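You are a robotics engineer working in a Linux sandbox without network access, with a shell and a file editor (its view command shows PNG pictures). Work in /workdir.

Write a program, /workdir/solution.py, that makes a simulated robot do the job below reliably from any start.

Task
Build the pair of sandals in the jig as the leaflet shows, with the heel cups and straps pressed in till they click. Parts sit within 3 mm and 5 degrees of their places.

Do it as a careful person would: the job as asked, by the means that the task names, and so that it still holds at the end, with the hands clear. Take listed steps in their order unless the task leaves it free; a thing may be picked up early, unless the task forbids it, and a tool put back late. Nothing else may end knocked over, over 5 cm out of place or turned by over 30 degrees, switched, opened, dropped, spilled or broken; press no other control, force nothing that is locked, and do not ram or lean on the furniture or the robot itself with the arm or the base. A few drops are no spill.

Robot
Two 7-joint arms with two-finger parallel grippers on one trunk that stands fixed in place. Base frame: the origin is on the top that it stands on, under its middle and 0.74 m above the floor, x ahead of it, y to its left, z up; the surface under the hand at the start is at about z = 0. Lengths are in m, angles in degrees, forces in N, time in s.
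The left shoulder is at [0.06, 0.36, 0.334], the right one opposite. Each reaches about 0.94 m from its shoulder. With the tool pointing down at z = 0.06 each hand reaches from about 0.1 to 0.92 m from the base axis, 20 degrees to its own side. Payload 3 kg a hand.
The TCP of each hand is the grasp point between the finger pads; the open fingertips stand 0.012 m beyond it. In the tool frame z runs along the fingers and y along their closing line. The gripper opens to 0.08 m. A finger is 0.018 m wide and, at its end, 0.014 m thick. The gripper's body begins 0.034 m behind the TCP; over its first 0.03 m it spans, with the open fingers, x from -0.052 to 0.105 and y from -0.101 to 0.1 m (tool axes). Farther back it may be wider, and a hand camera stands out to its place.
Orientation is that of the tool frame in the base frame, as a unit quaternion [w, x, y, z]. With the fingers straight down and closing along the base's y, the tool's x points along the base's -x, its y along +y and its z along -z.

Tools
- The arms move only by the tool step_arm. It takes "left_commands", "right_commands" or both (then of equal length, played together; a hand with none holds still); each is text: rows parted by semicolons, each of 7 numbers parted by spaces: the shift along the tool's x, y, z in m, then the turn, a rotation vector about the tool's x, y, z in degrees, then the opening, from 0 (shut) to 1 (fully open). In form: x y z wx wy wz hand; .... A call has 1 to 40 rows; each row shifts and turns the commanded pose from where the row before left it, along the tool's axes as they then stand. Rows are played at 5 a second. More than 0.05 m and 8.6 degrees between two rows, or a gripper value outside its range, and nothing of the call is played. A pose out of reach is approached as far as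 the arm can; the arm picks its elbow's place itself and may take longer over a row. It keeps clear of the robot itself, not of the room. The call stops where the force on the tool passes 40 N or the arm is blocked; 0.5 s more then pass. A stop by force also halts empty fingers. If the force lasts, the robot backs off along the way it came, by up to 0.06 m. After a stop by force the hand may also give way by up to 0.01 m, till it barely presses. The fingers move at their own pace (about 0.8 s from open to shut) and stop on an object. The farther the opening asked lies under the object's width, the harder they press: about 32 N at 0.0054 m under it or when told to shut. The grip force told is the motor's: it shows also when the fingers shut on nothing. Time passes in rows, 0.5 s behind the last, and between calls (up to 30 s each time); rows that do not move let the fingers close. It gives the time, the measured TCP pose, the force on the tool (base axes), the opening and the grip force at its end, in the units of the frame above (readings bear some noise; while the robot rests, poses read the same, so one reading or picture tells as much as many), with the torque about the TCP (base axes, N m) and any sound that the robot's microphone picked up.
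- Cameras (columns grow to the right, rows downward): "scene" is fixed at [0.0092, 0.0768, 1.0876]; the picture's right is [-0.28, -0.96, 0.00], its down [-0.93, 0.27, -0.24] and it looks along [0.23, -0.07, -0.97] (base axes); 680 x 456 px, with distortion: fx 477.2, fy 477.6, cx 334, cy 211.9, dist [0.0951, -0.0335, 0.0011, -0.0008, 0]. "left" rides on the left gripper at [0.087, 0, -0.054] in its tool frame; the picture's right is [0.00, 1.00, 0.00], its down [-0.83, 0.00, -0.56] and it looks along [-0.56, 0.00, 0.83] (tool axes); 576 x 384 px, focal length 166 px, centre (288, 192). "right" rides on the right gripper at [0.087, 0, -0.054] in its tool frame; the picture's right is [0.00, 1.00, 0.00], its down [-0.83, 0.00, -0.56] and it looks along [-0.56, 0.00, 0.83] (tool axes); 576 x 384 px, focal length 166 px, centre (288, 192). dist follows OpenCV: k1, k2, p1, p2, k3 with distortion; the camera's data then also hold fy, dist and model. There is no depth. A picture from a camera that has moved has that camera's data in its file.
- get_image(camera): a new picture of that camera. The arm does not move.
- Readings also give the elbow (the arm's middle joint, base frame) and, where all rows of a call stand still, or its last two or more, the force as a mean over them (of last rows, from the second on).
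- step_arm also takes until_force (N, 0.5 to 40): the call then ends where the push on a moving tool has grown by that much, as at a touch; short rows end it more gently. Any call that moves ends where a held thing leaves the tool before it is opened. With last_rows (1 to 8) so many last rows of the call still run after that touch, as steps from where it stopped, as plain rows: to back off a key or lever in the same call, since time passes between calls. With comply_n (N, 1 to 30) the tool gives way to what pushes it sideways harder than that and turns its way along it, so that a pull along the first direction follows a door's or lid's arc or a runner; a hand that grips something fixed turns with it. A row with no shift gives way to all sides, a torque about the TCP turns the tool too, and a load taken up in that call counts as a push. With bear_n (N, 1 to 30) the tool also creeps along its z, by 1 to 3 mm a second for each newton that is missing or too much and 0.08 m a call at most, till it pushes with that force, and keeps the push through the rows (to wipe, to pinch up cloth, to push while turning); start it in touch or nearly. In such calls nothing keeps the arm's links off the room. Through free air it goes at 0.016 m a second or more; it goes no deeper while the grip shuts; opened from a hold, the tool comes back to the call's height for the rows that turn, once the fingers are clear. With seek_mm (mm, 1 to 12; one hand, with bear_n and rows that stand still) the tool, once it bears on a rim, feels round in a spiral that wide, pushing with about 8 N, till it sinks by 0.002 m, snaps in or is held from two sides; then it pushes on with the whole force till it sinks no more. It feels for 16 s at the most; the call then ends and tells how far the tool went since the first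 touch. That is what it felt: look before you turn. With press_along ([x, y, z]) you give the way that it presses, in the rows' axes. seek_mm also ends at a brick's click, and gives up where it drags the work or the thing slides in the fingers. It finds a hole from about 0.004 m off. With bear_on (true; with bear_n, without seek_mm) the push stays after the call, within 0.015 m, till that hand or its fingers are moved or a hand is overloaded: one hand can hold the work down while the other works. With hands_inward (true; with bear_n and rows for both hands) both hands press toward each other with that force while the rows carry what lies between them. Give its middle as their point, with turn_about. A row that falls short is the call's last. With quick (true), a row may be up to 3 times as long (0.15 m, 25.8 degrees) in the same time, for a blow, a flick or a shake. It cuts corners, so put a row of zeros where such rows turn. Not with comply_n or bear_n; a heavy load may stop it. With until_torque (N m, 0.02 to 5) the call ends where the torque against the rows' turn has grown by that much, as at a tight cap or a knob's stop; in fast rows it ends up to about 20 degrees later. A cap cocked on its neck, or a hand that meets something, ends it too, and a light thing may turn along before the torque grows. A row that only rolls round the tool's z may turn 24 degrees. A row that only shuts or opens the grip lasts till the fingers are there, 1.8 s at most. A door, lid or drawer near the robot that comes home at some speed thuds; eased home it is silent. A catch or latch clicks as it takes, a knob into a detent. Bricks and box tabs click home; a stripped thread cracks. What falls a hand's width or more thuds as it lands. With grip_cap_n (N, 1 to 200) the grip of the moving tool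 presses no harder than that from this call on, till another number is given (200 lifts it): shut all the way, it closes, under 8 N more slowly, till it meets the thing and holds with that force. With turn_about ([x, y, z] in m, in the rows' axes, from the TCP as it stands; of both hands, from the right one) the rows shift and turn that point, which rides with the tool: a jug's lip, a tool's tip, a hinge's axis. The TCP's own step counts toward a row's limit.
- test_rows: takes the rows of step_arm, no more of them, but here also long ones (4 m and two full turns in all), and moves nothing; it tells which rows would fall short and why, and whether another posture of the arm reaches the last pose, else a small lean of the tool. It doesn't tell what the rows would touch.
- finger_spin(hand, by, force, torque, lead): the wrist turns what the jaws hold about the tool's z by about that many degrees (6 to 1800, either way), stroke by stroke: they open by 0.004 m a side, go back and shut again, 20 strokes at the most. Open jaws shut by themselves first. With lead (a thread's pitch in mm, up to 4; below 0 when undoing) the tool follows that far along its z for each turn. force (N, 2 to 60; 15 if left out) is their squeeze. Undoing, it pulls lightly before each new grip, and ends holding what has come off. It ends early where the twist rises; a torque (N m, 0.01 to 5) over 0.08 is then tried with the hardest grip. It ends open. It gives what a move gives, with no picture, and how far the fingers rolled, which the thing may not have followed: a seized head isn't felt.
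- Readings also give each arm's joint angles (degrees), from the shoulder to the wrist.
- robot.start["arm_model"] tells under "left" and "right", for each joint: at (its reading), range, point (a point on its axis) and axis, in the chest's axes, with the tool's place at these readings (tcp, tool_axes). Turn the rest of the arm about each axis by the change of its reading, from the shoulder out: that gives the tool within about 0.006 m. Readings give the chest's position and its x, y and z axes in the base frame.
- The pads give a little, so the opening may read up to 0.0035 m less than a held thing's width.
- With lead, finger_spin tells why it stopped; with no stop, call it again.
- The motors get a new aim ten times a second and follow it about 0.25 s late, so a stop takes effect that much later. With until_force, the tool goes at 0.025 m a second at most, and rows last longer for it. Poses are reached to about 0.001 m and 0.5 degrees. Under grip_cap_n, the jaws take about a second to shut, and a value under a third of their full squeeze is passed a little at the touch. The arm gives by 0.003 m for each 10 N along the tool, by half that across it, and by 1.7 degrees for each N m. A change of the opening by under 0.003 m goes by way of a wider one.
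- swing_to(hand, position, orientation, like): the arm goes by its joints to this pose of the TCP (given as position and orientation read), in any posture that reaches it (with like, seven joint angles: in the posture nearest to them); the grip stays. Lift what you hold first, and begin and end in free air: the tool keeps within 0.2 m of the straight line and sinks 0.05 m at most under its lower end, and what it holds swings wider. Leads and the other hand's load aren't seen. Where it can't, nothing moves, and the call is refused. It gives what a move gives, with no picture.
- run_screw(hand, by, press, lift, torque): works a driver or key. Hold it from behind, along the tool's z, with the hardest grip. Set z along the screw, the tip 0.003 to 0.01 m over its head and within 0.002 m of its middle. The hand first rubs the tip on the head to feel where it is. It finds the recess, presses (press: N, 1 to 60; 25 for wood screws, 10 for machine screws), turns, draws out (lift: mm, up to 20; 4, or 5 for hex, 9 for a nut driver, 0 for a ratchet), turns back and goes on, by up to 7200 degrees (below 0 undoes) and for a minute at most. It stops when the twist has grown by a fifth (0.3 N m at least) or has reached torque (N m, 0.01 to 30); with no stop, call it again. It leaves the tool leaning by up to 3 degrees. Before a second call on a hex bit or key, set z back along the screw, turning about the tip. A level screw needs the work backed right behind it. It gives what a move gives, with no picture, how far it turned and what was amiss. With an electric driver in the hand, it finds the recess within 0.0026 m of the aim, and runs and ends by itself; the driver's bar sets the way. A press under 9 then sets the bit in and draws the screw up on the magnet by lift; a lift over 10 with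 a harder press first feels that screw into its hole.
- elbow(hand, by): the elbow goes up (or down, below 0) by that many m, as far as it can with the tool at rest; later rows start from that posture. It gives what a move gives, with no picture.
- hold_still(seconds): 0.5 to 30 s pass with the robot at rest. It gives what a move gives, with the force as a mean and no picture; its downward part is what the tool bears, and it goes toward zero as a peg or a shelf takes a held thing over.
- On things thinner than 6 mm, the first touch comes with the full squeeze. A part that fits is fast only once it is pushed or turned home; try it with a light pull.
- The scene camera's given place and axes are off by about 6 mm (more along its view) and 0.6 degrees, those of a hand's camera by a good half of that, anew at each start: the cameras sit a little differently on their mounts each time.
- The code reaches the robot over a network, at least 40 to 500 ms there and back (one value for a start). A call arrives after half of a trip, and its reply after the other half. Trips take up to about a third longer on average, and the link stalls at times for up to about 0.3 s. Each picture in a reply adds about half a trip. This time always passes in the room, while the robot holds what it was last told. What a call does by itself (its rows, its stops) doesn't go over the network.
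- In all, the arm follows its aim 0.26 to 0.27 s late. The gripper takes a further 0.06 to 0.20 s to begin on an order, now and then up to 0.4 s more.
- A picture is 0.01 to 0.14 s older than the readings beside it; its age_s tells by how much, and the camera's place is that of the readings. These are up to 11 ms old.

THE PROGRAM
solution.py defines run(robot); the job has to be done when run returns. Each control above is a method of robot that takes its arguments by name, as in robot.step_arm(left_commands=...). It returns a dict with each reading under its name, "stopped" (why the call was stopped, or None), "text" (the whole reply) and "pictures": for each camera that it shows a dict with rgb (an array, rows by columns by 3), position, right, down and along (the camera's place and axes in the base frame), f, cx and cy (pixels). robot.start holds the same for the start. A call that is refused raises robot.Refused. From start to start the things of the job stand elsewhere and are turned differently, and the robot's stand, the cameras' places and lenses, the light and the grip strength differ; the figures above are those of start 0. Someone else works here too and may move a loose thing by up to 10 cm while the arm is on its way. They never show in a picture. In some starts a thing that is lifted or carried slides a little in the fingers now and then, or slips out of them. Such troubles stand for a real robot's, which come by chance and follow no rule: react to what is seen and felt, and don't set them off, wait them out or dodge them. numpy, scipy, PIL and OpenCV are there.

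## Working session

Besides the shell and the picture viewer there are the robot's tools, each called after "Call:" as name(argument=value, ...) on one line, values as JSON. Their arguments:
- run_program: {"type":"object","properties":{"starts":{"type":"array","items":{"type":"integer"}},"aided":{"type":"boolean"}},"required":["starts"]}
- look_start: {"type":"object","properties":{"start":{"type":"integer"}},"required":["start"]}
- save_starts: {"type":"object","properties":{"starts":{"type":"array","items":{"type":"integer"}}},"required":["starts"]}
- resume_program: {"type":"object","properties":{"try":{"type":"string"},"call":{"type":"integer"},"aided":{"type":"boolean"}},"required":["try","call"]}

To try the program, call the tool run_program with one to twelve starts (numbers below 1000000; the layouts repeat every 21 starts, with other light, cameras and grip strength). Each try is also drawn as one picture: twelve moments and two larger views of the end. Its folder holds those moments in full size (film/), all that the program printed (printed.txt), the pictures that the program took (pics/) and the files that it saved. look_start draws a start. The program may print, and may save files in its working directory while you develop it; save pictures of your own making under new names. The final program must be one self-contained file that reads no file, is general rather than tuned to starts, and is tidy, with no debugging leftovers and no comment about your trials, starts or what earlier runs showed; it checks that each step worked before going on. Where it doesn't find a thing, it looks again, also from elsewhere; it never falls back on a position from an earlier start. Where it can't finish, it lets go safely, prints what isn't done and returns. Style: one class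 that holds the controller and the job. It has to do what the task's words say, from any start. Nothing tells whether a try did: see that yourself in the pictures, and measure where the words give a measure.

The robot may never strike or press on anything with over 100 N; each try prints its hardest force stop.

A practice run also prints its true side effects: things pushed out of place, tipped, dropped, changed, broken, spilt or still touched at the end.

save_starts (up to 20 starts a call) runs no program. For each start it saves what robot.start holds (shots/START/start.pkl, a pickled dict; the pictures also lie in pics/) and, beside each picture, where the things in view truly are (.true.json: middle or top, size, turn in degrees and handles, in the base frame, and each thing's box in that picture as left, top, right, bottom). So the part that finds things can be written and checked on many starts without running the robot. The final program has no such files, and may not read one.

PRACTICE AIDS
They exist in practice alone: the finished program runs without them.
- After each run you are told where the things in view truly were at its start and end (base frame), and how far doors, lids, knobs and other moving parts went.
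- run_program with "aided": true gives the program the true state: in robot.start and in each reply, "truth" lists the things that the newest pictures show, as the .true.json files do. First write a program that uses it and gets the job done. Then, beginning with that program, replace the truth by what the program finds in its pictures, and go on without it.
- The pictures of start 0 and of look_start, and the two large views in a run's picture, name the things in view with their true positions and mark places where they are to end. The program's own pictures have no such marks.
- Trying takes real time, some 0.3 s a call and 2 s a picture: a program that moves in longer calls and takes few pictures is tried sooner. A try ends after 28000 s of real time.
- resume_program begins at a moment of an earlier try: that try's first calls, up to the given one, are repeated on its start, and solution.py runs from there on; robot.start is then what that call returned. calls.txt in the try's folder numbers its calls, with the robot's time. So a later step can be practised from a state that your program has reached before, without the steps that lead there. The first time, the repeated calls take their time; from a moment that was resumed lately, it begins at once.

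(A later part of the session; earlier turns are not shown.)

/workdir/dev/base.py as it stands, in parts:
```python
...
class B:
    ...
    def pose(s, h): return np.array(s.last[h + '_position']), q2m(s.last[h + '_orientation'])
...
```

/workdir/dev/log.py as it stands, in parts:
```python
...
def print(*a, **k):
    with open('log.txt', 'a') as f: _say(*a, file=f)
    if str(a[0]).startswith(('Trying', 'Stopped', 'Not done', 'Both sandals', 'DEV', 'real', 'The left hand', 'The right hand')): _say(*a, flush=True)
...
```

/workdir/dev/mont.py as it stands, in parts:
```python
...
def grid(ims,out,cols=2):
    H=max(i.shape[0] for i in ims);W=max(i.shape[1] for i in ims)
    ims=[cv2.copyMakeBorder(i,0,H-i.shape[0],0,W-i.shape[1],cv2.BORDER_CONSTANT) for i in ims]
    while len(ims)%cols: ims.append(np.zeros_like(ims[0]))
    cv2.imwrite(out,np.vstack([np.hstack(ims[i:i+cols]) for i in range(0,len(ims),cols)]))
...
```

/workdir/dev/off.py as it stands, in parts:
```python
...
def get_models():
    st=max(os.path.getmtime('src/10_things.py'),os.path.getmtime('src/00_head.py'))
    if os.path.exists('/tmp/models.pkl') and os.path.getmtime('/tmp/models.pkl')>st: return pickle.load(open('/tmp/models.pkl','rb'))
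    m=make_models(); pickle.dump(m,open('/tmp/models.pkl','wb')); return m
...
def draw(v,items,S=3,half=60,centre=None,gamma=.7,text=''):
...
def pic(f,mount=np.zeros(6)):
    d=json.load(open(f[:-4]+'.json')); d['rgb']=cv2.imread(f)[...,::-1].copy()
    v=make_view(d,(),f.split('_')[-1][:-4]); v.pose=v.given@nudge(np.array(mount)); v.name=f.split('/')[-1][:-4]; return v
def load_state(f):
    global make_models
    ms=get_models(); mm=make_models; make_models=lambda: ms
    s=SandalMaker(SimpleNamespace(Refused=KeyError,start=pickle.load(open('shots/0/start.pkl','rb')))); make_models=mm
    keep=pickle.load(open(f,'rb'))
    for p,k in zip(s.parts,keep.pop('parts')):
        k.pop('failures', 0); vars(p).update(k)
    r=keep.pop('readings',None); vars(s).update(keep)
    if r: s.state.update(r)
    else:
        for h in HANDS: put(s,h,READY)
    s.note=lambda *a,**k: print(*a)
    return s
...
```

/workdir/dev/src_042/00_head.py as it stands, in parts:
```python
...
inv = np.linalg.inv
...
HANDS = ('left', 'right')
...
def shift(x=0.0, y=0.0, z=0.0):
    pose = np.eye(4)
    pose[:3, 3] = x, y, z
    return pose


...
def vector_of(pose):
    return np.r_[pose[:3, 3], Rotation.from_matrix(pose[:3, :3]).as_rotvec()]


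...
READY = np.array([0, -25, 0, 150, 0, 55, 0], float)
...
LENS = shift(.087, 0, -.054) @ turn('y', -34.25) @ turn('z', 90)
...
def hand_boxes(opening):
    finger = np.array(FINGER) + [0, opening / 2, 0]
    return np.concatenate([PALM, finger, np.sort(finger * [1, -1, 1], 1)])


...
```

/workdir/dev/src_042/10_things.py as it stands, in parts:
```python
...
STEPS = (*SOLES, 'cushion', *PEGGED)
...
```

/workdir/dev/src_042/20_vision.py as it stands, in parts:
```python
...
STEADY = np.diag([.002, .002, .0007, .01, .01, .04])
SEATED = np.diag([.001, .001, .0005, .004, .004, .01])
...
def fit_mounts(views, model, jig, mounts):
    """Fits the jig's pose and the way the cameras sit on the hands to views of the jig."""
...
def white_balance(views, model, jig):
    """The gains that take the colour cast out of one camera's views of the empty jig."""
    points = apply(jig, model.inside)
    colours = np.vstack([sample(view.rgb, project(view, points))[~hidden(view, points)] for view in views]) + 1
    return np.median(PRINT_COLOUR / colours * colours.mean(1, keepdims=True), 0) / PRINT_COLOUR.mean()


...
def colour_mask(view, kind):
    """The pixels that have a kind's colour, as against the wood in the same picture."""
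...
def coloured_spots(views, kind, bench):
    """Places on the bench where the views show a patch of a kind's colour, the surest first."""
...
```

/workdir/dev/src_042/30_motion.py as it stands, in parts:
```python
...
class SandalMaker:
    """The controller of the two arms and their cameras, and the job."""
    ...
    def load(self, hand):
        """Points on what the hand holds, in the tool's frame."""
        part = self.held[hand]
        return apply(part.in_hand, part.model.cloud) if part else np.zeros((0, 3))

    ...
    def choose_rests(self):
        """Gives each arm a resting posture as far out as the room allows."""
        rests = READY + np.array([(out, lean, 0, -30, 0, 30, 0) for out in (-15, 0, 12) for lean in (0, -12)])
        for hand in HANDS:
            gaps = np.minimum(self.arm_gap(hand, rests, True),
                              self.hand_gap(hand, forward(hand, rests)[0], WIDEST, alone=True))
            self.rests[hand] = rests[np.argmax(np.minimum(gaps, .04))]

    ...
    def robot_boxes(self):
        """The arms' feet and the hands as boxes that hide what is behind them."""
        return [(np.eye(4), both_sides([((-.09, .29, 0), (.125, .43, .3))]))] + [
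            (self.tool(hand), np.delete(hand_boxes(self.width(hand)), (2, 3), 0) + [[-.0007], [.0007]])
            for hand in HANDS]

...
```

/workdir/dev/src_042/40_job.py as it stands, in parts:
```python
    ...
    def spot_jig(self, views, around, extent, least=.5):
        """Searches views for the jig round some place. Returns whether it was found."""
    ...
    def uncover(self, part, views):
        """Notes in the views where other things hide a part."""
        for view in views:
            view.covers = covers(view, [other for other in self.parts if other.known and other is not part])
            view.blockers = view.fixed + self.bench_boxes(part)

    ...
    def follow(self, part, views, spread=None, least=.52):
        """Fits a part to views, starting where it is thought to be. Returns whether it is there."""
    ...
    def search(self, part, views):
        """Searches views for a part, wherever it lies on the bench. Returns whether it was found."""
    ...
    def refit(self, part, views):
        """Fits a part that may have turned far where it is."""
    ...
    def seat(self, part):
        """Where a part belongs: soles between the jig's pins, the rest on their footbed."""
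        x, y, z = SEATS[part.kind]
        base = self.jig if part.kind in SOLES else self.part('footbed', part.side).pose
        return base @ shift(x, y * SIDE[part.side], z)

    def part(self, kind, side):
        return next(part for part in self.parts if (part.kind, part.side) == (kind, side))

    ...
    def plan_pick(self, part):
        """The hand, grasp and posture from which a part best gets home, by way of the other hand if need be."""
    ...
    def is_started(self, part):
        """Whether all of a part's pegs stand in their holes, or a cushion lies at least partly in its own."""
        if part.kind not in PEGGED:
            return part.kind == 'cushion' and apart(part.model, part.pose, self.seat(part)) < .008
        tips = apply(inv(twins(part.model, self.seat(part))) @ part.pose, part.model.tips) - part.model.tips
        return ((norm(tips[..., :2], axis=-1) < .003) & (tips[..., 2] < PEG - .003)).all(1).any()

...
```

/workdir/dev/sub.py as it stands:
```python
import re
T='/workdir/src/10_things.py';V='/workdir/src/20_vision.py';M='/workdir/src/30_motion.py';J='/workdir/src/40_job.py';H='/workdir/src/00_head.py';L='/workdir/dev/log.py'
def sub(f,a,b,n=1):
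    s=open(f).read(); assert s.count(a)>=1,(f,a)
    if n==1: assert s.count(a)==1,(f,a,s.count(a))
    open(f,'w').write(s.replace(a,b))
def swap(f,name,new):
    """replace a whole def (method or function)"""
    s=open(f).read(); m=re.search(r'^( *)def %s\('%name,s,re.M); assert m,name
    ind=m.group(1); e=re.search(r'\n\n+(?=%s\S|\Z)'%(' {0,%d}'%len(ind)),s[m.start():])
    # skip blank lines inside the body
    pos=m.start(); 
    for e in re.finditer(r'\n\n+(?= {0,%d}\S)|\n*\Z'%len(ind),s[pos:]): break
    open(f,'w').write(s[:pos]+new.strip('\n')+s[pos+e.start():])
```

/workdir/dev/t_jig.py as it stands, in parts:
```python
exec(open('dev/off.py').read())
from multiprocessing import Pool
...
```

View /workdir/v/a.jpg

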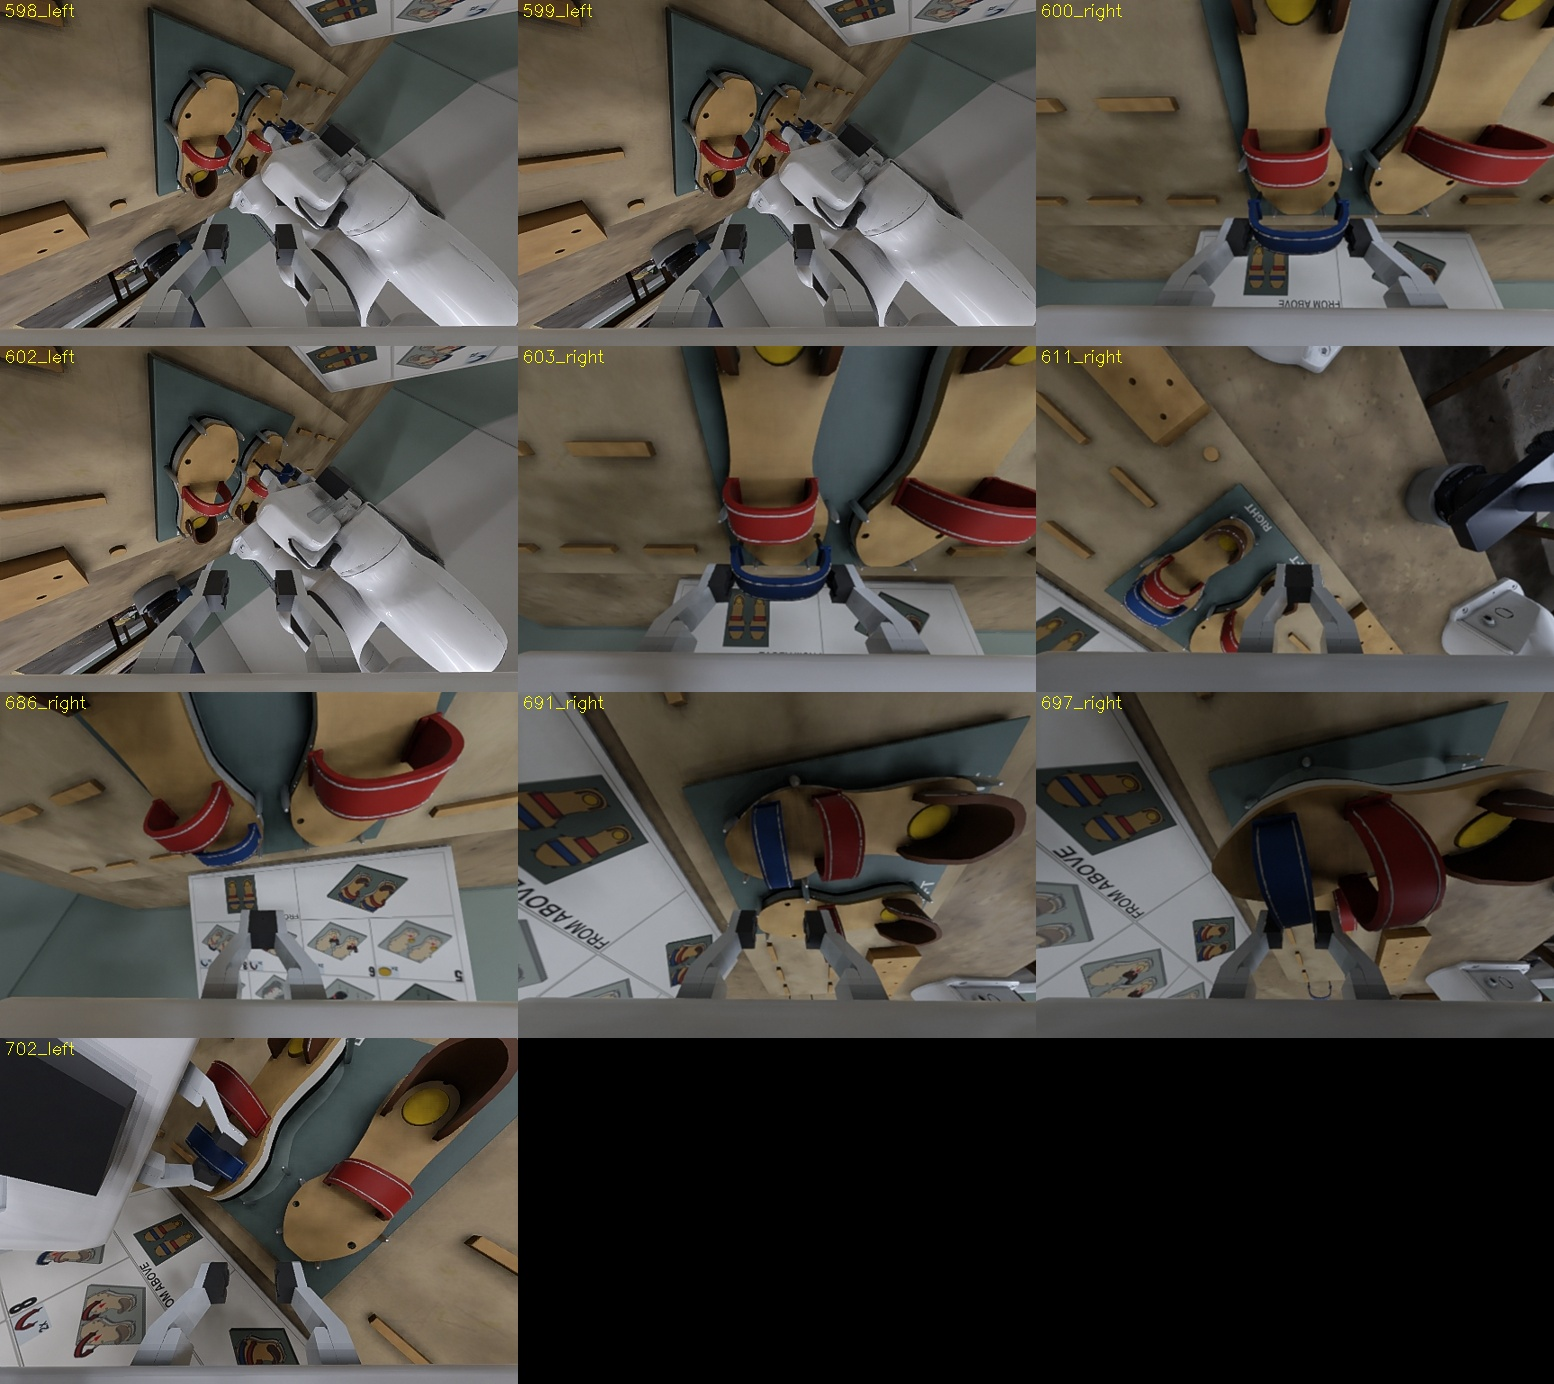

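```bash
cd /workdir; export OMP_NUM_THREADS=1 OPENBLAS_NUM_THREADS=1; cat > dev/replay.py <<'E'
exec(open('dev/off.py').read())
ms=get_models(); make_models=lambda: ms
def rebuild(run,upto):
    """a maker with the calibration of an unaided run, and the steps before `upto` seated"""
    s=SandalMaker(SimpleNamespace(Refused=KeyError,start=pickle.load(open('shots/0/start.pkl','rb'))))
    s.note=lambda *a,part=None,fit=None: print(*['%.2f'%x if isinstance(x,float) else x for x in a], '' if fit is None else vector_of(inv(s.seat(part))@fit.pose)*[1e3,1e3,1e3,57.3,57.3,57.3])
    s.files={int(f.split('/')[-1].split('_')[0]):f for f in glob.glob(run+'/pics/*.png') if 'scene' not in f}
    def view(n,opening=.05):
        f=s.files[n]; v=pic(f); v.pose=v.given@s.mount[v.hand]; v.rgb*=s.gains[v.hand]
        v.fixed=[s.robot_boxes()[0],(v.given@inv(LENS),np.delete(hand_boxes(opening),(2,3),0))]; v.blockers=list(v.fixed); return v
    s.view=view
    ns=[n for n in sorted(s.files) if n>0]; vs=[view(n,.08) for n in ns[:26]]
    vs=[v for v in vs if abs(v.given[1,0]-1)>.002][:20]
    near=vs[:5]+vs[10:15]; far=vs[5:10]+vs[15:]
    s.spot_jig(near[:2],shift(.4),(.3,.4)); s.jig,s.mount,sc=fit_mounts(near+far,s.jig_model,s.jig,s.mount); s.bench=s.jig
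    for h in HANDS: s.gains[h]=white_balance([v for v in near if v.hand==h],s.jig_model,s.jig)
    for p in s.parts:
        if STEPS.index(p.kind)<STEPS.index(upto): p.pose=s.seat(p); p.known=p.sure=p.pressed=True
    return s
E
cat > /tmp/a.py <<'E'
exec(open('dev/replay.py').read())
s=rebuild('runs/042_start21','toe strap'); p=s.part('toe strap','right')
for ns in ([637,639,642],[644,646,648],[651,654],[683,686],[611,613,615,617,620]):
    vs=[s.view(n,0) for n in ns]; print(ns)
    for z in (0,.005,.01):
        p.pose=s.seat(p)@shift(z=z); s.follow(p,vs)
    print(' search',s.search(p,vs), s.is_started(p))
vs=[s.view(n,0) for n in (639,642,646,648,651,654,683,686)]; p.pose=s.seat(p)@shift(z=.004); s.follow(p,vs)
grid([draw(v,[(p.model,p.pose)],S=2.5,half=70,text=v.name) for v in vs],'v/a.jpg',4)
E
timeout 300 python3 /tmp/a.py; cat > dev/sheet.py <<'E'
import sys,glob,cv2,json,numpy as np
run,t0,t1,out=sys.argv[1],float(sys.argv[2]),float(sys.argv[3]),sys.argv[4]; step=int(sys.argv[5]) if len(sys.argv)>5 else 1; cols=int(sys.argv[6]) if len(sys.argv)>6 else 5
calls=[l.split() for l in open(run+'/calls.txt')]; gi=[(int(c[0]),float(c[1])) for c in calls if c[3]=='get_image']
fs=sorted(glob.glob(run+'/pics/*.png'),key=lambda f:int(f.split('/')[-1].split('_')[0]))[3:]
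ims=[]
for f,(c,t) in list(zip(fs,gi)):
    if t0<=t<=t1:
        w=1600//cols; im=cv2.resize(cv2.imread(f),(w,w*2//3),interpolation=cv2.INTER_AREA); im=(255*(im/255.)**.75).astype(np.uint8); cv2.putText(im,'%s c%d %ds'%(f.split('/')[-1][:-4],c,t),(3,14),0,.45,(0,255,255),1); ims.append(im)
ims=ims[::step][:30]; print(len(fs),len(gi),len(ims))
while len(ims)%cols: ims.append(ims[0]*0)
cv2.imwrite(out,np.vstack([np.hstack(ims[i:i+cols]) for i in range(0,len(ims),cols)]))
E
python3 dev/sheet.py runs/042_start20 290 640 v/s20.jpg 2
```

```text
jig 0.43 [ 0.36 -0.12  0.   -0.   -0.   -0.  ] 
732 732 30Traceback (most recent call last):
  File "/tmp/a.py", line 2, in <module>
    s=rebuild('runs/042_start21','toe strap'); p=s.part('toe strap','right')
  File "<string>", line 15, in rebuild
  File "<string>", line 669, in fit_mounts
  File "<string>", line 42, in vector_of
TypeError: 'NoneType' object is not subscriptable
```

View /workdir/v/a.jpg

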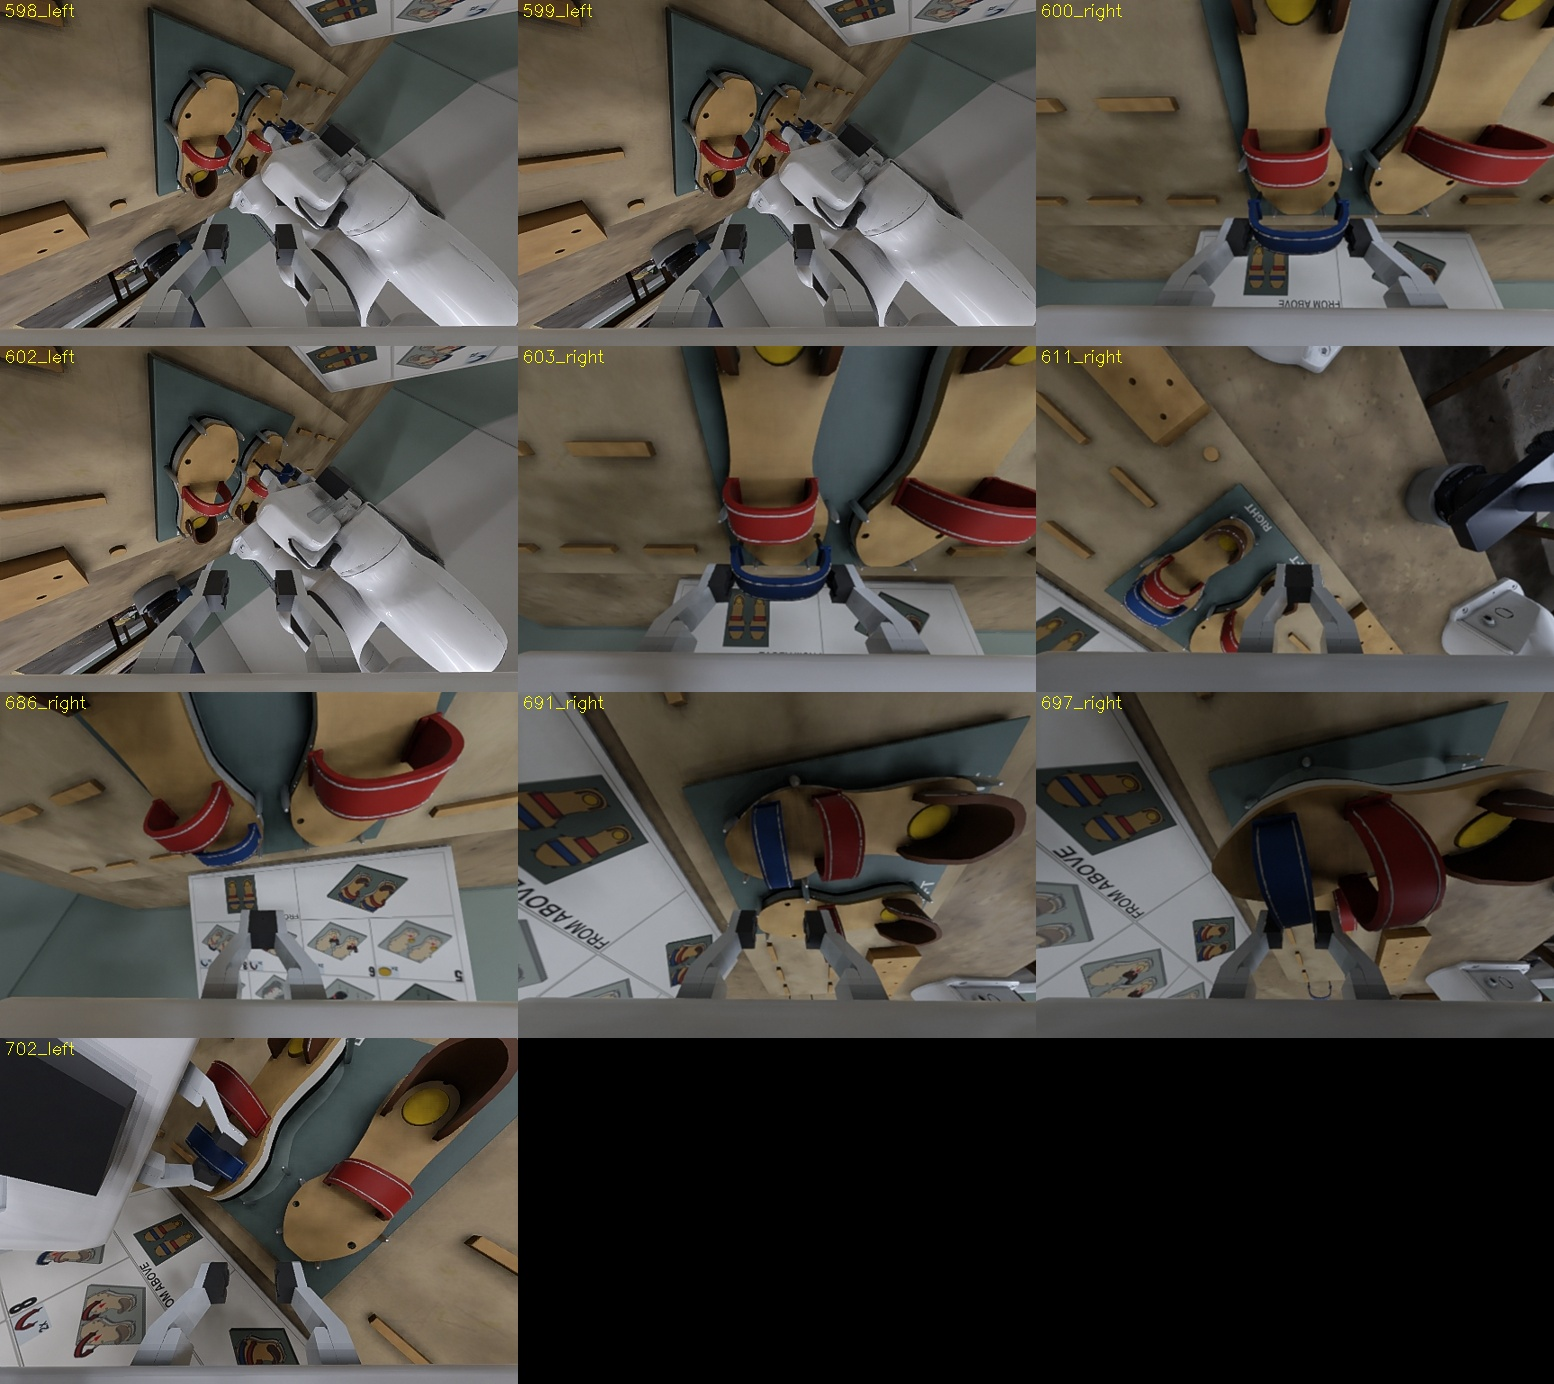

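View /workdir/v/s20.jpg

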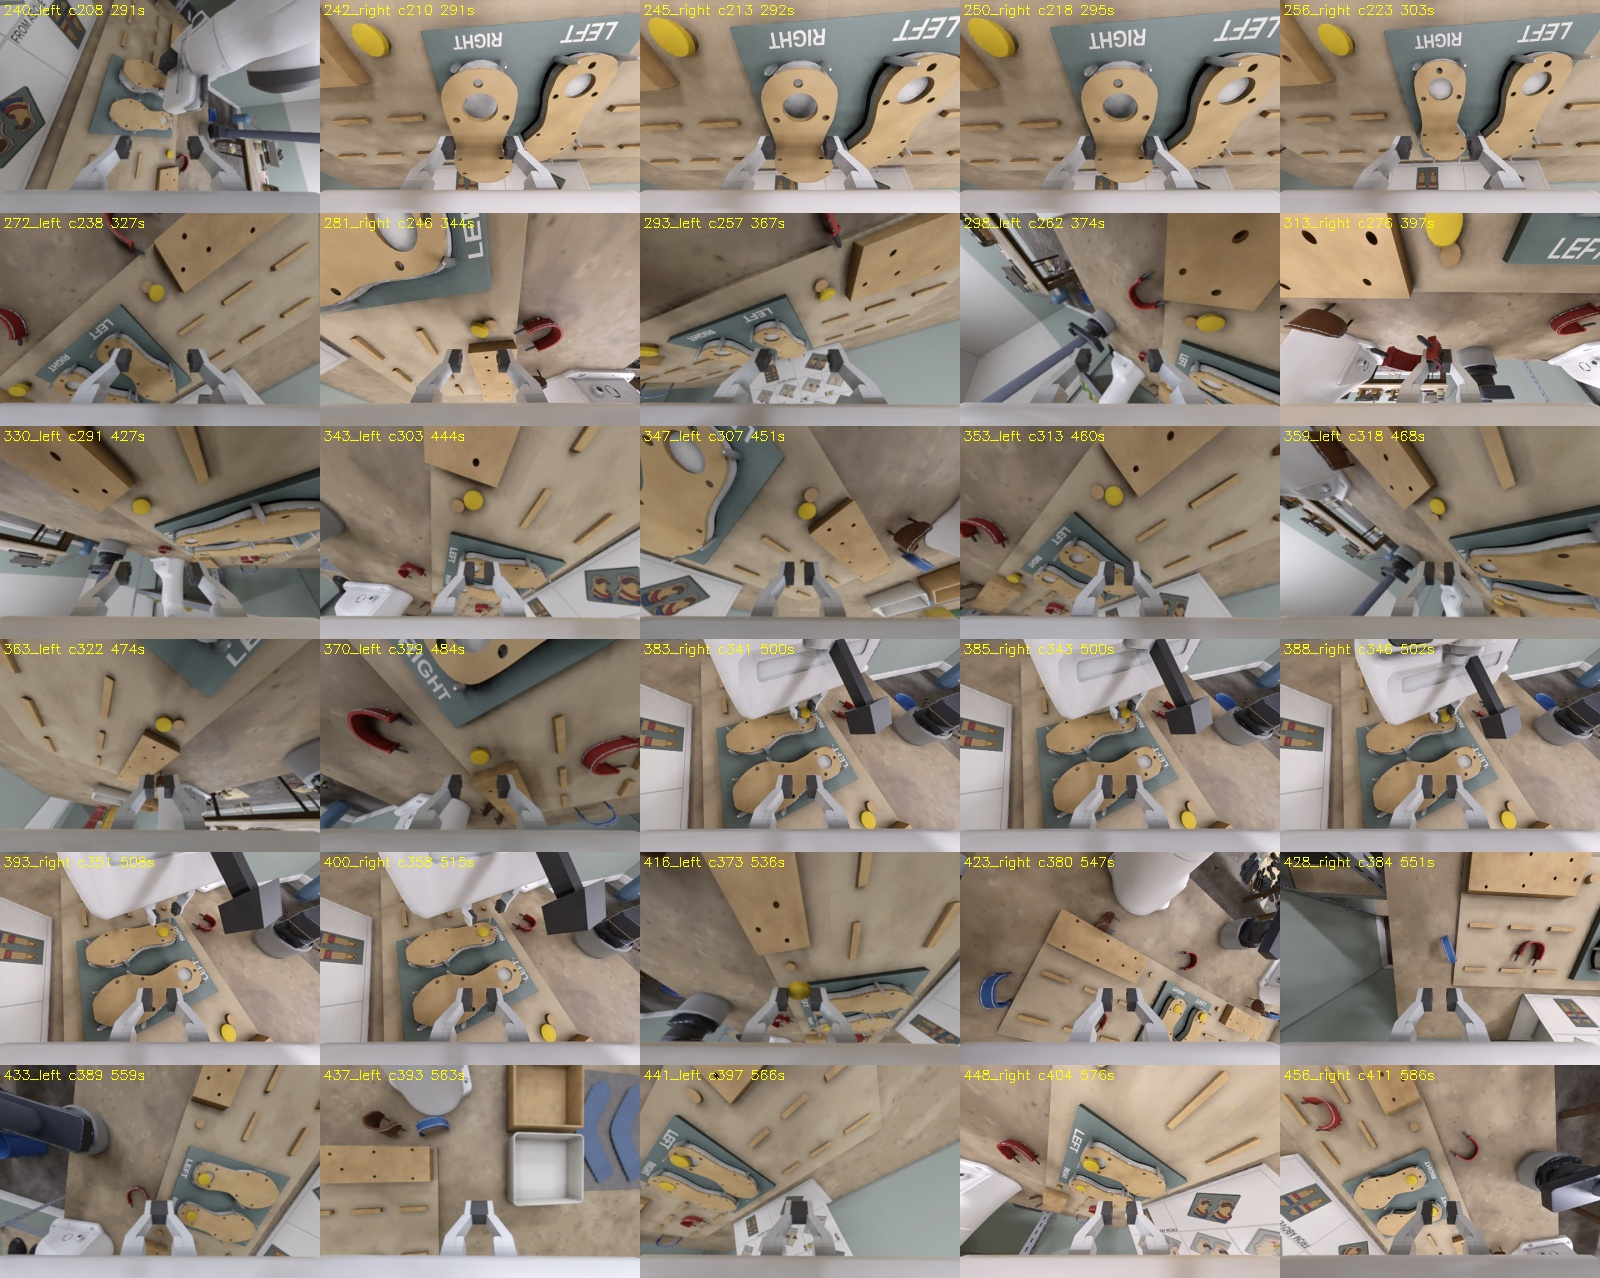

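```bash
cd /workdir; export OMP_NUM_THREADS=1 OPENBLAS_NUM_THREADS=1; python3 - <<'E'
exec(open('dev/sub.py').read())
sub('dev/replay.py',"ns=[n for n in sorted(s.files) if n>0]; vs=[view(n,.08) for n in ns[:26]]\n    vs=[v for v in vs if abs(v.given[1,0]-1)>.002][:20]","ns=[n for n in sorted(s.files) if n>0]; vs=[view(n,.08) for n in ns[:28]]\n    vs=[v for v in vs if abs(abs(v.given[1,0])-1)>.0005][:20]")
sub('dev/replay.py',"s.spot_jig(near[:2],shift(.4),(.3,.4));","s.spot_jig(near[:1],shift(.4),(.3,.4),.3);")
E
timeout 300 python3 /tmp/a.py
cat > /tmp/b.py <<'E'
exec(open('dev/replay.py').read())
s=rebuild('runs/042_start20','cushion'); p=s.part('cushion','left'); q=s.part('cushion','right'); q.pose=s.seat(q); q.known=True
ns=[n for n in sorted(s.files) if 417<n<500]; print(ns); print(s.gains)
vs=[s.view(n,0) for n in ns[:10]]; s.uncover(p,vs); print(coloured_spots(vs,'cushion',s.bench)*1e3); print(s.search(p,vs))
ims=[]
for k in (10,13,16):
    vs=[s.view(n,0) for n in ns[k:k+3]]; s.uncover(p,vs); print(ns[k:k+3],coloured_spots(vs,'cushion',s.bench)*1e3); print(s.search(p,vs))
    p.pose=shift(.295,-.016,.041); s.follow(p,vs)
    for v in vs[:2]:
        ims.append(draw(v,[(p.model,p.pose)],S=3,half=40,text=v.name)); w=SimpleNamespace(**vars(v)); w.rgb=np.dstack([colour_mask(v,'cushion')*255.,np.isfinite(v.covers)*100,0*v.rgb[...,0]]); ims.append(draw(w,[(p.model,p.pose)],S=3,half=40))
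grid(ims,'v/b.jpg',6)
E
timeout 300 python3 /tmp/b.py
```

```text
jig 0.92 [ 0.36 -0.11  0.01 -0.    0.    0.  ] 
[637, 639, 642]
fit right toe strap 0.85 moved 1.47 [ 1.02 -0.1   0.62  0.73 -0.32  0.12]
fit right toe strap 0.85 moved 4.94 [ 1.02 -0.1   0.62  0.67 -0.34  0.14]
fit right toe strap 0.84 moved 9.91 [ 1.02 -0.11  0.6   0.69 -0.34  0.13]
 search False True
[644, 646, 648]
fit right toe strap 0.81 moved 1.47 [ 1.11 -0.13  0.71  0.34 -0.25  0.05]
fit right toe strap 0.80 moved 4.69 [ 1.12 -0.13  0.72  0.38 -0.28  0.04]
fit right toe strap 0.80 moved 9.60 [ 1.11 -0.13  0.72  0.37 -0.25  0.04]
 search False True
[651, 654]
fit right toe strap 0.92 moved 1.44 [ 1.1  -0.35  0.34  0.34 -0.37  0.36]
fit right toe strap 0.91 moved 5.07 [ 1.1  -0.36  0.34  0.28 -0.39  0.36]
fit right toe strap 0.91 moved 9.99 [ 1.08 -0.37  0.32  0.31 -0.29  0.35]
 search False True
[683, 686]
fit right toe strap 0.82 moved 1.56 [0.84 0.16 0.73 0.96 0.49 0.31]
fit right toe strap 0.82 moved 5.12 [0.83 0.14 0.73 1.06 0.52 0.32]
fit right toe strap 0.82 moved 10.04 [0.83 0.18 0.72 1.01 0.52 0.29]
 search False True
[611, 613, 615, 617, 620]
fit right toe strap 0.73 moved 1.46 [0.74 0.46 0.57 0.41 0.6  0.86]
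fit right toe strap 0.72 moved 4.93 [0.77 0.45 0.58 0.37 0.48 0.81]
fit right toe strap 0.72 moved 9.86 [0.77 0.45 0.59 0.43 0.48 0.84]
 search False True
fit right toe strap 0.84 moved 3.96 [ 0.97 -0.09  0.59  0.63 -0.05  0.22]
jig 0.92 [ 0.37 -0.06  0.    0.   -0.   -0.  ] 
[421, 423, 426, 428, 430, 433, 435, 437, 439, 441, 444, 448, 454, 456, 458, 460, 462, 464, 467, 469, 471, 473, 475, 479, 482, 485, 488, 490, 492, 495, 497]
{'left': array([1.05, 1.01, 0.95]), 'right': array([1.01, 1.02, 0.97])}
[[295.85  -5.27  33.  ]]
False
[444, 448, 454] [[293.16 -18.42  33.  ]]
False
fit left cushion 0.82 moved 1.59 [-8.17 -7.5   4.58 -0.09  0.24 -0.16]
[456, 458, 460] [[293.9   -5.32  33.  ]]
False
fit left cushion 0.41 moved 0.00 [-8.68 -8.1   5.91  0.11 -0.02 -0.05]
[462, 464, 467] [[299.64 -12.92  33.  ]]
FalseTraceback (most recent call last):
  File "/tmp/b.py", line 8, in <module>
    p.pose=shift(.295,-.016,.041); s.follow(p,vs)
                                   ~~~~~~~~^^^^^^
  File "<string>", line 1418, in follow
  File "<string>", line 849, in fit_shaped
  File "<string>", line 774, in overlap
    a = empty(shape, dtype, order, device=device)
ValueError: negative dimensions are not allowed
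```

```bash
cd /workdir; export OMP_NUM_THREADS=1 OPENBLAS_NUM_THREADS=1; cat > /tmp/a.py <<'E'
exec(open('dev/replay.py').read())
s=rebuild('runs/042_start21','toe strap'); p=s.part('toe strap','right'); q=s.part('toe strap','left')
s.search(q,[s.view(n,.05) for n in (628,630,633)])
for ns in ([658,660,662,664,666],[660,662,664,666,668],[660,662,664,666,668,671,673,675,677,679]):
    vs=[s.view(n,0 if n<670 else .05) for n in ns]; print(ns); p.known=False;p.pose=s.seat(p)
    print(' search',s.search(p,vs), s.is_started(p))
vs=[s.view(n,0) for n in (683,686)]; s.follow(p,vs); print(s.is_started(p))
s.follow(p,[s.view(691,.034)],STEADY)
E
timeout 300 python3 /tmp/a.py; head -12 runs/042_start21/printed.txt
```

```text
jig 0.92 [ 0.36 -0.11  0.01 -0.    0.    0.  ] 
fit left toe strap 0.87 moved 570.45 [ 17.77 392.38 -23.15  -0.17  -0.12 -96.87]
[658, 660, 662, 664, 666]
fit right toe strap 0.66 moved 77.88 [ 30.74  46.86 -30.59  15.79 -13.34  12.83]
 search True False
[660, 662, 664, 666, 668]
 search False True
[660, 662, 664, 666, 668, 671, 673, 675, 677, 679]
fit right toe strap 0.54 moved 71.98 [  7.95  32.7    6.65 150.8  -18.1  -12.9 ]
 search True False
fit right toe strap 0.30 moved 4.15 [  5.67  30.98   6.64 151.47 -16.1  -16.44]
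False
fit right toe strap 0.45 moved 1.23 [  8.98  32.46   6.66 150.86 -17.7  -12.79]
Both outsoles are in place.
Both midsoles are in place.
Both footbeds are in place.
Both cushions are in place.
Both heel cups are in place.
Both instep straps are in place.
Trying again: the toe strap slipped out of the right hand.
Trying again: the toe strap is not to be found.
Trying again: the place for the toe strap is not where it was.
Trying again: the place for the toe strap is not where it was.
Trying again: the place for the toe strap is not where it was.
Trying again: the place for the toe strap is not where it was.
```

```bash
cd /workdir; export OMP_NUM_THREADS=1 OPENBLAS_NUM_THREADS=1; cat > /tmp/a.py <<'E'
exec(open('dev/replay.py').read())
s=rebuild('runs/042_start21','toe strap'); p=s.part('toe strap','right'); q=s.part('toe strap','left'); f=s.part('footbed','right')
s.search(q,[s.view(n,.05) for n in (628,630,633)])
for ns in ([599,600],[602,603]):
    s.follow(f,[s.view(n,.065) for n in ns],SEATED,.5)
for ns in ([660,662,664,666,668,671,673,675,677,679],):
    vs=[s.view(n,0 if n<670 else .05) for n in ns]; print(ns); p.known=False;p.pose=s.seat(p)
    print(' search',s.search(p,vs), s.is_started(p))
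vs=[s.view(n,0) for n in (683,686)]; s.follow(p,vs) or s.refit(p,vs); print(s.is_started(p))
s.follow(p,[s.view(691,.034)],STEADY)
for n in (600,603,691,697,704,724): print(n,vector_of(inv(s.seat(p))@s.view(n).given@inv(LENS))*[1e3,1e3,1e3,57,57,57])
E
timeout 300 python3 /tmp/a.py
```

```text
jig 0.92 [ 0.36 -0.11  0.01 -0.    0.    0.  ] 
fit left toe strap 0.87 moved 570.45 [ 17.77 392.38 -23.15  -0.17  -0.12 -96.87]
fit right footbed 0.82 moved 0.68 [ 0.16 -0.38  0.24 -0.   -0.08  0.16]
fit right footbed 0.76 moved 0.47 [ 0.51 -0.54  0.11 -0.01 -0.1   0.21]
[660, 662, 664, 666, 668, 671, 673, 675, 677, 679]
fit right toe strap 0.50 moved 77.60 [   5.7    37.54    7.3   -16.82 -168.09   47.53]
 search True False
fit right toe strap 0.26 moved 6.14 [  3.98  34.4    8.12 143.   -15.48  -0.4 ]
fit right toe strap 0.57 moved 78.30 [   0.69    5.59   -4.43    3.57  -75.13 -159.08]
False
fit right toe strap 0.46 moved 1.72 [  6.52  36.83   7.22 147.88 -13.41  -5.74]
600 [  1.3    0.95  51.42   1.4  178.32   0.04]
603 [  1.34  -0.04  43.9    0.11 177.82  -0.07]
691 [   1.23   28.52   58.23 -115.01  137.07   -0.46]
697 [   0.98   39.41   85.06 -114.12  137.79   -0.27]
704 [   2.81   13.14   66.41 -102.29  122.19   28.93]
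724 [   3.33   28.72   60.74 -113.68  134.01   19.86]
```

```bash
cd /workdir; export OMP_NUM_THREADS=1 OPENBLAS_NUM_THREADS=1; head -14 runs/042_start20/printed.txt | cut -c1-150; sed -n '223,240p' runs/042_start20/calls.txt | tr '\n' ';'; cat > /tmp/b.py <<'E'
exec(open('dev/replay.py').read())
s=rebuild('runs/042_start20','cushion'); p=s.part('cushion','left')
for h in HANDS: put(s,h,READY)
s.choose_rests()
ns=[n for n in sorted(s.files) if 256<n<366 or 405<n<420]; print(ns)
ims=[]
for k in range(0,len(ns)-1):
    vs=[s.view(n,0.04) for n in ns[k:k+2]]; print(ns[k:k+2],end=' ')
    try:
        if (p.known and s.follow(p,vs)) or s.search(p,vs):
            if k%3==1: print('   plan',s.plan_pick(p) is not None)
    except ValueError: print()
for n in ns[:4]+ns[-2:]: ims.append(draw(s.view(n),[],S=2,half=65,centre=(.26,.095,.02),text=str(n)))
grid(ims,'v/b.jpg',6)
E
timeout 300 python3 /tmp/b.py; grep -n -A14 "def plan_pick" src/40_job.py
```

```text
Both outsoles are in place.
Both midsoles are in place.
Both footbeds are in place.
Trying again: the fingers did not shut on the cushion as they should.
Trying again: the fingers did not shut on the cushion as they should.
Trying again: the fingers did not shut on the cushion as they should.
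Trying again: there is no room to grip the cushion.
Trying again: there is no room to grip the cushion.
Trying again: there is no room to grip the cushion.
Trying again: there is no room to grip the cushion.
Trying again: the cushion slipped out of the left hand.
Trying again: the cushion is not to be found.
Trying again: the cushion is not to be found.
Trying again: the cushion is not to be found.
223 303.3 s get_image;224 307.4 s swing_to;225 308.3 s step_arm;226 309.4 s swing_to;227 311.4 s swing_to;228 311.4 s get_image;229 312.4 s swing_to;230 313.2 s swing_to;231 315.4 s step_arm;232 316.6 s step_arm;233 317.5 s step_arm;234 319.7 s step_arm;235 322.6 s swing_to;236 324.9 s swing_to;237 327.3 s swing_to;238 327.4 s get_image;239 330.3 s swing_to;240 333.1 s swing_to;jig 0.92 [ 0.37 -0.06  0.    0.   -0.   -0.  ] 
[261, 272, 275, 281, 290, 293, 295, 298, 307, 313, 326, 330, 335, 343, 345, 347, 350, 353, 356, 359, 361, 363, 365, 409, 416]
[261, 272] fit left cushion 0.50 moved 286.33 [-35.98 109.34 -24.12   0.08  -0.01   0.08]
[272, 275] fit left cushion 0.78 moved 5.06 [-37.2  109.07 -21.72  -5.8   20.24  -0.5 ]
   plan False
[275, 281] fit left cushion 0.79 moved 1.02 [-36.98 108.47 -21.72  -9.08  22.43  -1.71]
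[281, 290] fit left cushion 0.69 moved 7.45 [-33.32 109.91 -22.91   0.04   0.05  -0.29]
[290, 293] fit left cushion 0.81 moved 4.62 [-34.75 109.58 -22.38  -3.65  21.86  -0.16]
   plan False
[293, 295] fit left cushion 0.79 moved 0.92 [-34.29 109.39 -23.13  -3.54  22.03   0.85]
[295, 298] fit left cushion 0.85 moved 2.02 [-35.15 109.86 -22.43  -4.51  19.07   0.01]
[298, 307] fit left cushion 0.73 moved 1.65 [-34.74 109.03 -23.65  -5.01  18.54   2.6 ]
   plan False
[307, 313] fit left cushion 0.89 moved 5.37 [-32.25 109.95 -22.23  -0.01  -0.    -0.06]
[313, 326] fit left cushion 0.84 moved 2.88 [-33.15 109.92 -24.97   0.1   -0.03  -0.1 ]
[326, 330] fit left cushion 0.76 moved 2.43 [-33.6  109.67 -22.6    0.15   0.11   0.02]
pick plan right 14 143.56 onward 34.84 width 0.02 tool z [-0.  0. -1.] 
   plan True
[330, 335] fit left cushion 0.83 moved 3.47 [-34.59 110.19 -21.69   8.83  12.95   1.23]
[335, 343] fit left cushion 0.52 moved 3.97 [-33.86 109.57 -23.87   0.12   0.02   0.41]
[343, 345] fit left cushion 0.79 moved 7.59 [-33.28 116.7  -26.37   0.25   0.03  -0.94]
   plan False
[345, 347] fit left cushion 0.81 moved 5.01 [-34.17 115.75 -23.13  -9.76  12.84  -1.41]
[347, 350] fit left cushion 0.81 moved 4.96 [-33.34 116.82 -26.28   0.1    0.11   0.08]
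[350, 353] fit left cushion 0.87 moved 0.14 [-33.38 116.7  -26.29   0.13   0.02  -0.86]
   plan False
[353, 356] fit left cushion 0.83 moved 0.26 [-33.28 116.69 -26.51   0.09   0.16  -0.22]
[356, 359] fit left cushion 0.79 moved 1.46 [-32.33 117.36 -25.67   0.     0.21  -0.05]
[359, 361] fit left cushion 0.79 moved 1.17 [-32.98 117.22 -26.62   0.39   0.28  -2.22]
pick plan right 16 96.82 onward 43.94 width 0.02 tool z [-0.01  0.   -1.  ] 
   plan True
[361, 363] fit left cushion 0.78 moved 0.29 [-33.   117.   -26.54   0.55   0.07  -1.94]
[363, 365] fit left cushion 0.76 moved 0.48 [-33.23 117.09 -26.19  -0.01   0.12  -1.61]
[365, 409] fit left cushion 0.83 moved 0.52 [-33.16 117.36 -25.77   0.25   0.09   1.2 ]
   plan False
[409, 416] fit left cushion 0.45 moved 0.23 [-33.19 117.21 -25.93   0.21   0.    -1.04]
fit left cushion 0.21 moved 94.64 [-21.67 181.27  37.79 -39.41  70.55 -46.48]
fit left cushion 0.29 moved 63.60 [-49.07  56.24 -18.46   0.08   0.02   0.32]
284:    def plan_pick(self, part):
285-        """The hand, grasp and posture from which a part best gets home, by way of the other hand if need be."""
286-        grasps, giver = part.grasps, self.holder(part)
287-        tools = part.pose @ grasps.tools
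288-        onward = {hand: self.placings(hand, part, grasps.tools, grasps.widths).costs for hand in HANDS}
289-        plans = []
290-        for hand in [OTHER[giver]] if giver else HANDS:
291-            gaps = self.way_gap(hand, tools, grasps.openings, part, not giver)
292-            clear = np.flatnonzero(gaps > .001)
293-            joints, costs = self.postures(hand, tools[clear], self.joints(hand), not giver)
294-            costs += grasps.costs[clear] + 8000 * np.maximum(.005 - gaps[clear], 0)
295-            plans += [(cost + min(onward[hand][i], 900), hand, i, posture)
296-                      for cost, i, posture in zip(costs, clear, joints)]
297-            passed = onward[OTHER[hand]] + grasps.costs
298-            for k in np.argsort(costs)[:120]:
```

View /workdir/v/b.jpg

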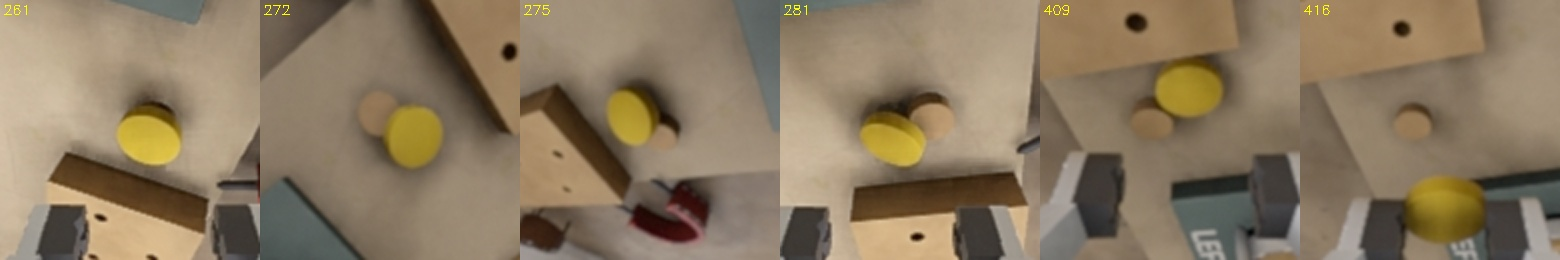

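```bash
cd /workdir; export OMP_NUM_THREADS=1 OPENBLAS_NUM_THREADS=1; sed -i 's/^    for p in s.parts:$/    s.far=[view(int(v.name.split("_")[0]),.08) for v in far]\n    for p in s.parts:/' dev/replay.py; cat > /tmp/b.py <<'E'
exec(open('dev/replay.py').read())
for st in range(20,31):
    s=rebuild('runs/042_start%d'%st,'outsole'); s.note=lambda *a,**k: None
    for side in HANDS:
        p=s.part('cushion',side)
        if s.search(p,s.far):
            v=vector_of(inv(s.jig)@p.pose); print(st,(np.abs(v[:3])-(.115,.155,.0175))*1e3,v[3:5]*57)
    if st==20:
        p=max((s.part('cushion',h) for h in HANDS),key=lambda p:p.pose[1,3]); print(s.follow(p,[s.view(261,.04)],STEADY,.5))
        v=vector_of(inv(s.jig)@p.pose); print(st,(np.abs(v[:3])-(.115,.155,.0175))*1e3,v[3:5]*57)
        print('tool', (s.view(261).given@inv(LENS))[:3,2:].T*1e3)
E
timeout 400 python3 /tmp/b.py | grep -v jig
```

```text
20 [-0.84  0.49  2.06] [  4.95 -13.28]
20 [ 0.15 -0.27 -0.88] [ 0.02 -0.06]
True
20 [-1.69  1.5   2.01] [  4.9  -13.28]
tool [[ 226.71   85.68 -970.19]
 [ 240.83   92.14   66.59]]
21 [ 0.23  0.04 -0.86] [-0.31  0.17]
21 [ 0.37  0.27 -0.67] [-0.01  0.09]
22 [ 0.02  0.33 -0.56] [0.51 0.67]
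22 [-0.73  5.16  2.82] [0.19 0.08]
23 [-0.03  0.17 -0.68] [-0.09  0.24]
23 [-0.05 -0.23 -0.51] [0.01 0.07]
24 [ 0.24  0.1  -1.04] [-0.1   0.09]
24 [-0.02  0.03 -0.86] [ 0.02 -0.  ]
25 [-0.16  0.19 -0.96] [-0.02 -0.03]
25 [-0.22 -0.05 -1.38] [ 0.02 -0.03]
26 [ 0.22  0.29 -1.22] [0.   0.11]
26 [ 0.22 -0.04 -1.06] [0.08 0.  ]
27 [ 0.25  0.63 -0.21] [-0.02 -0.03]
27 [ 0.24 -0.   -1.12] [9.88 1.77]
28 [ 0.09 -0.08 -1.26] [-0.02  0.06]
28 [ 0.33 -0.27 -0.22] [0.12 0.08]
29 [-0.   -0.04 -0.59] [0.19 0.04]
29 [ 0.19 -0.16 -0.8 ] [-0.05  0.01]
30 [ 0.09  0.4  -0.65] [-1.13  1.53]
30 [-0.11  0.4  -1.32] [-2.29 -0.85]
```

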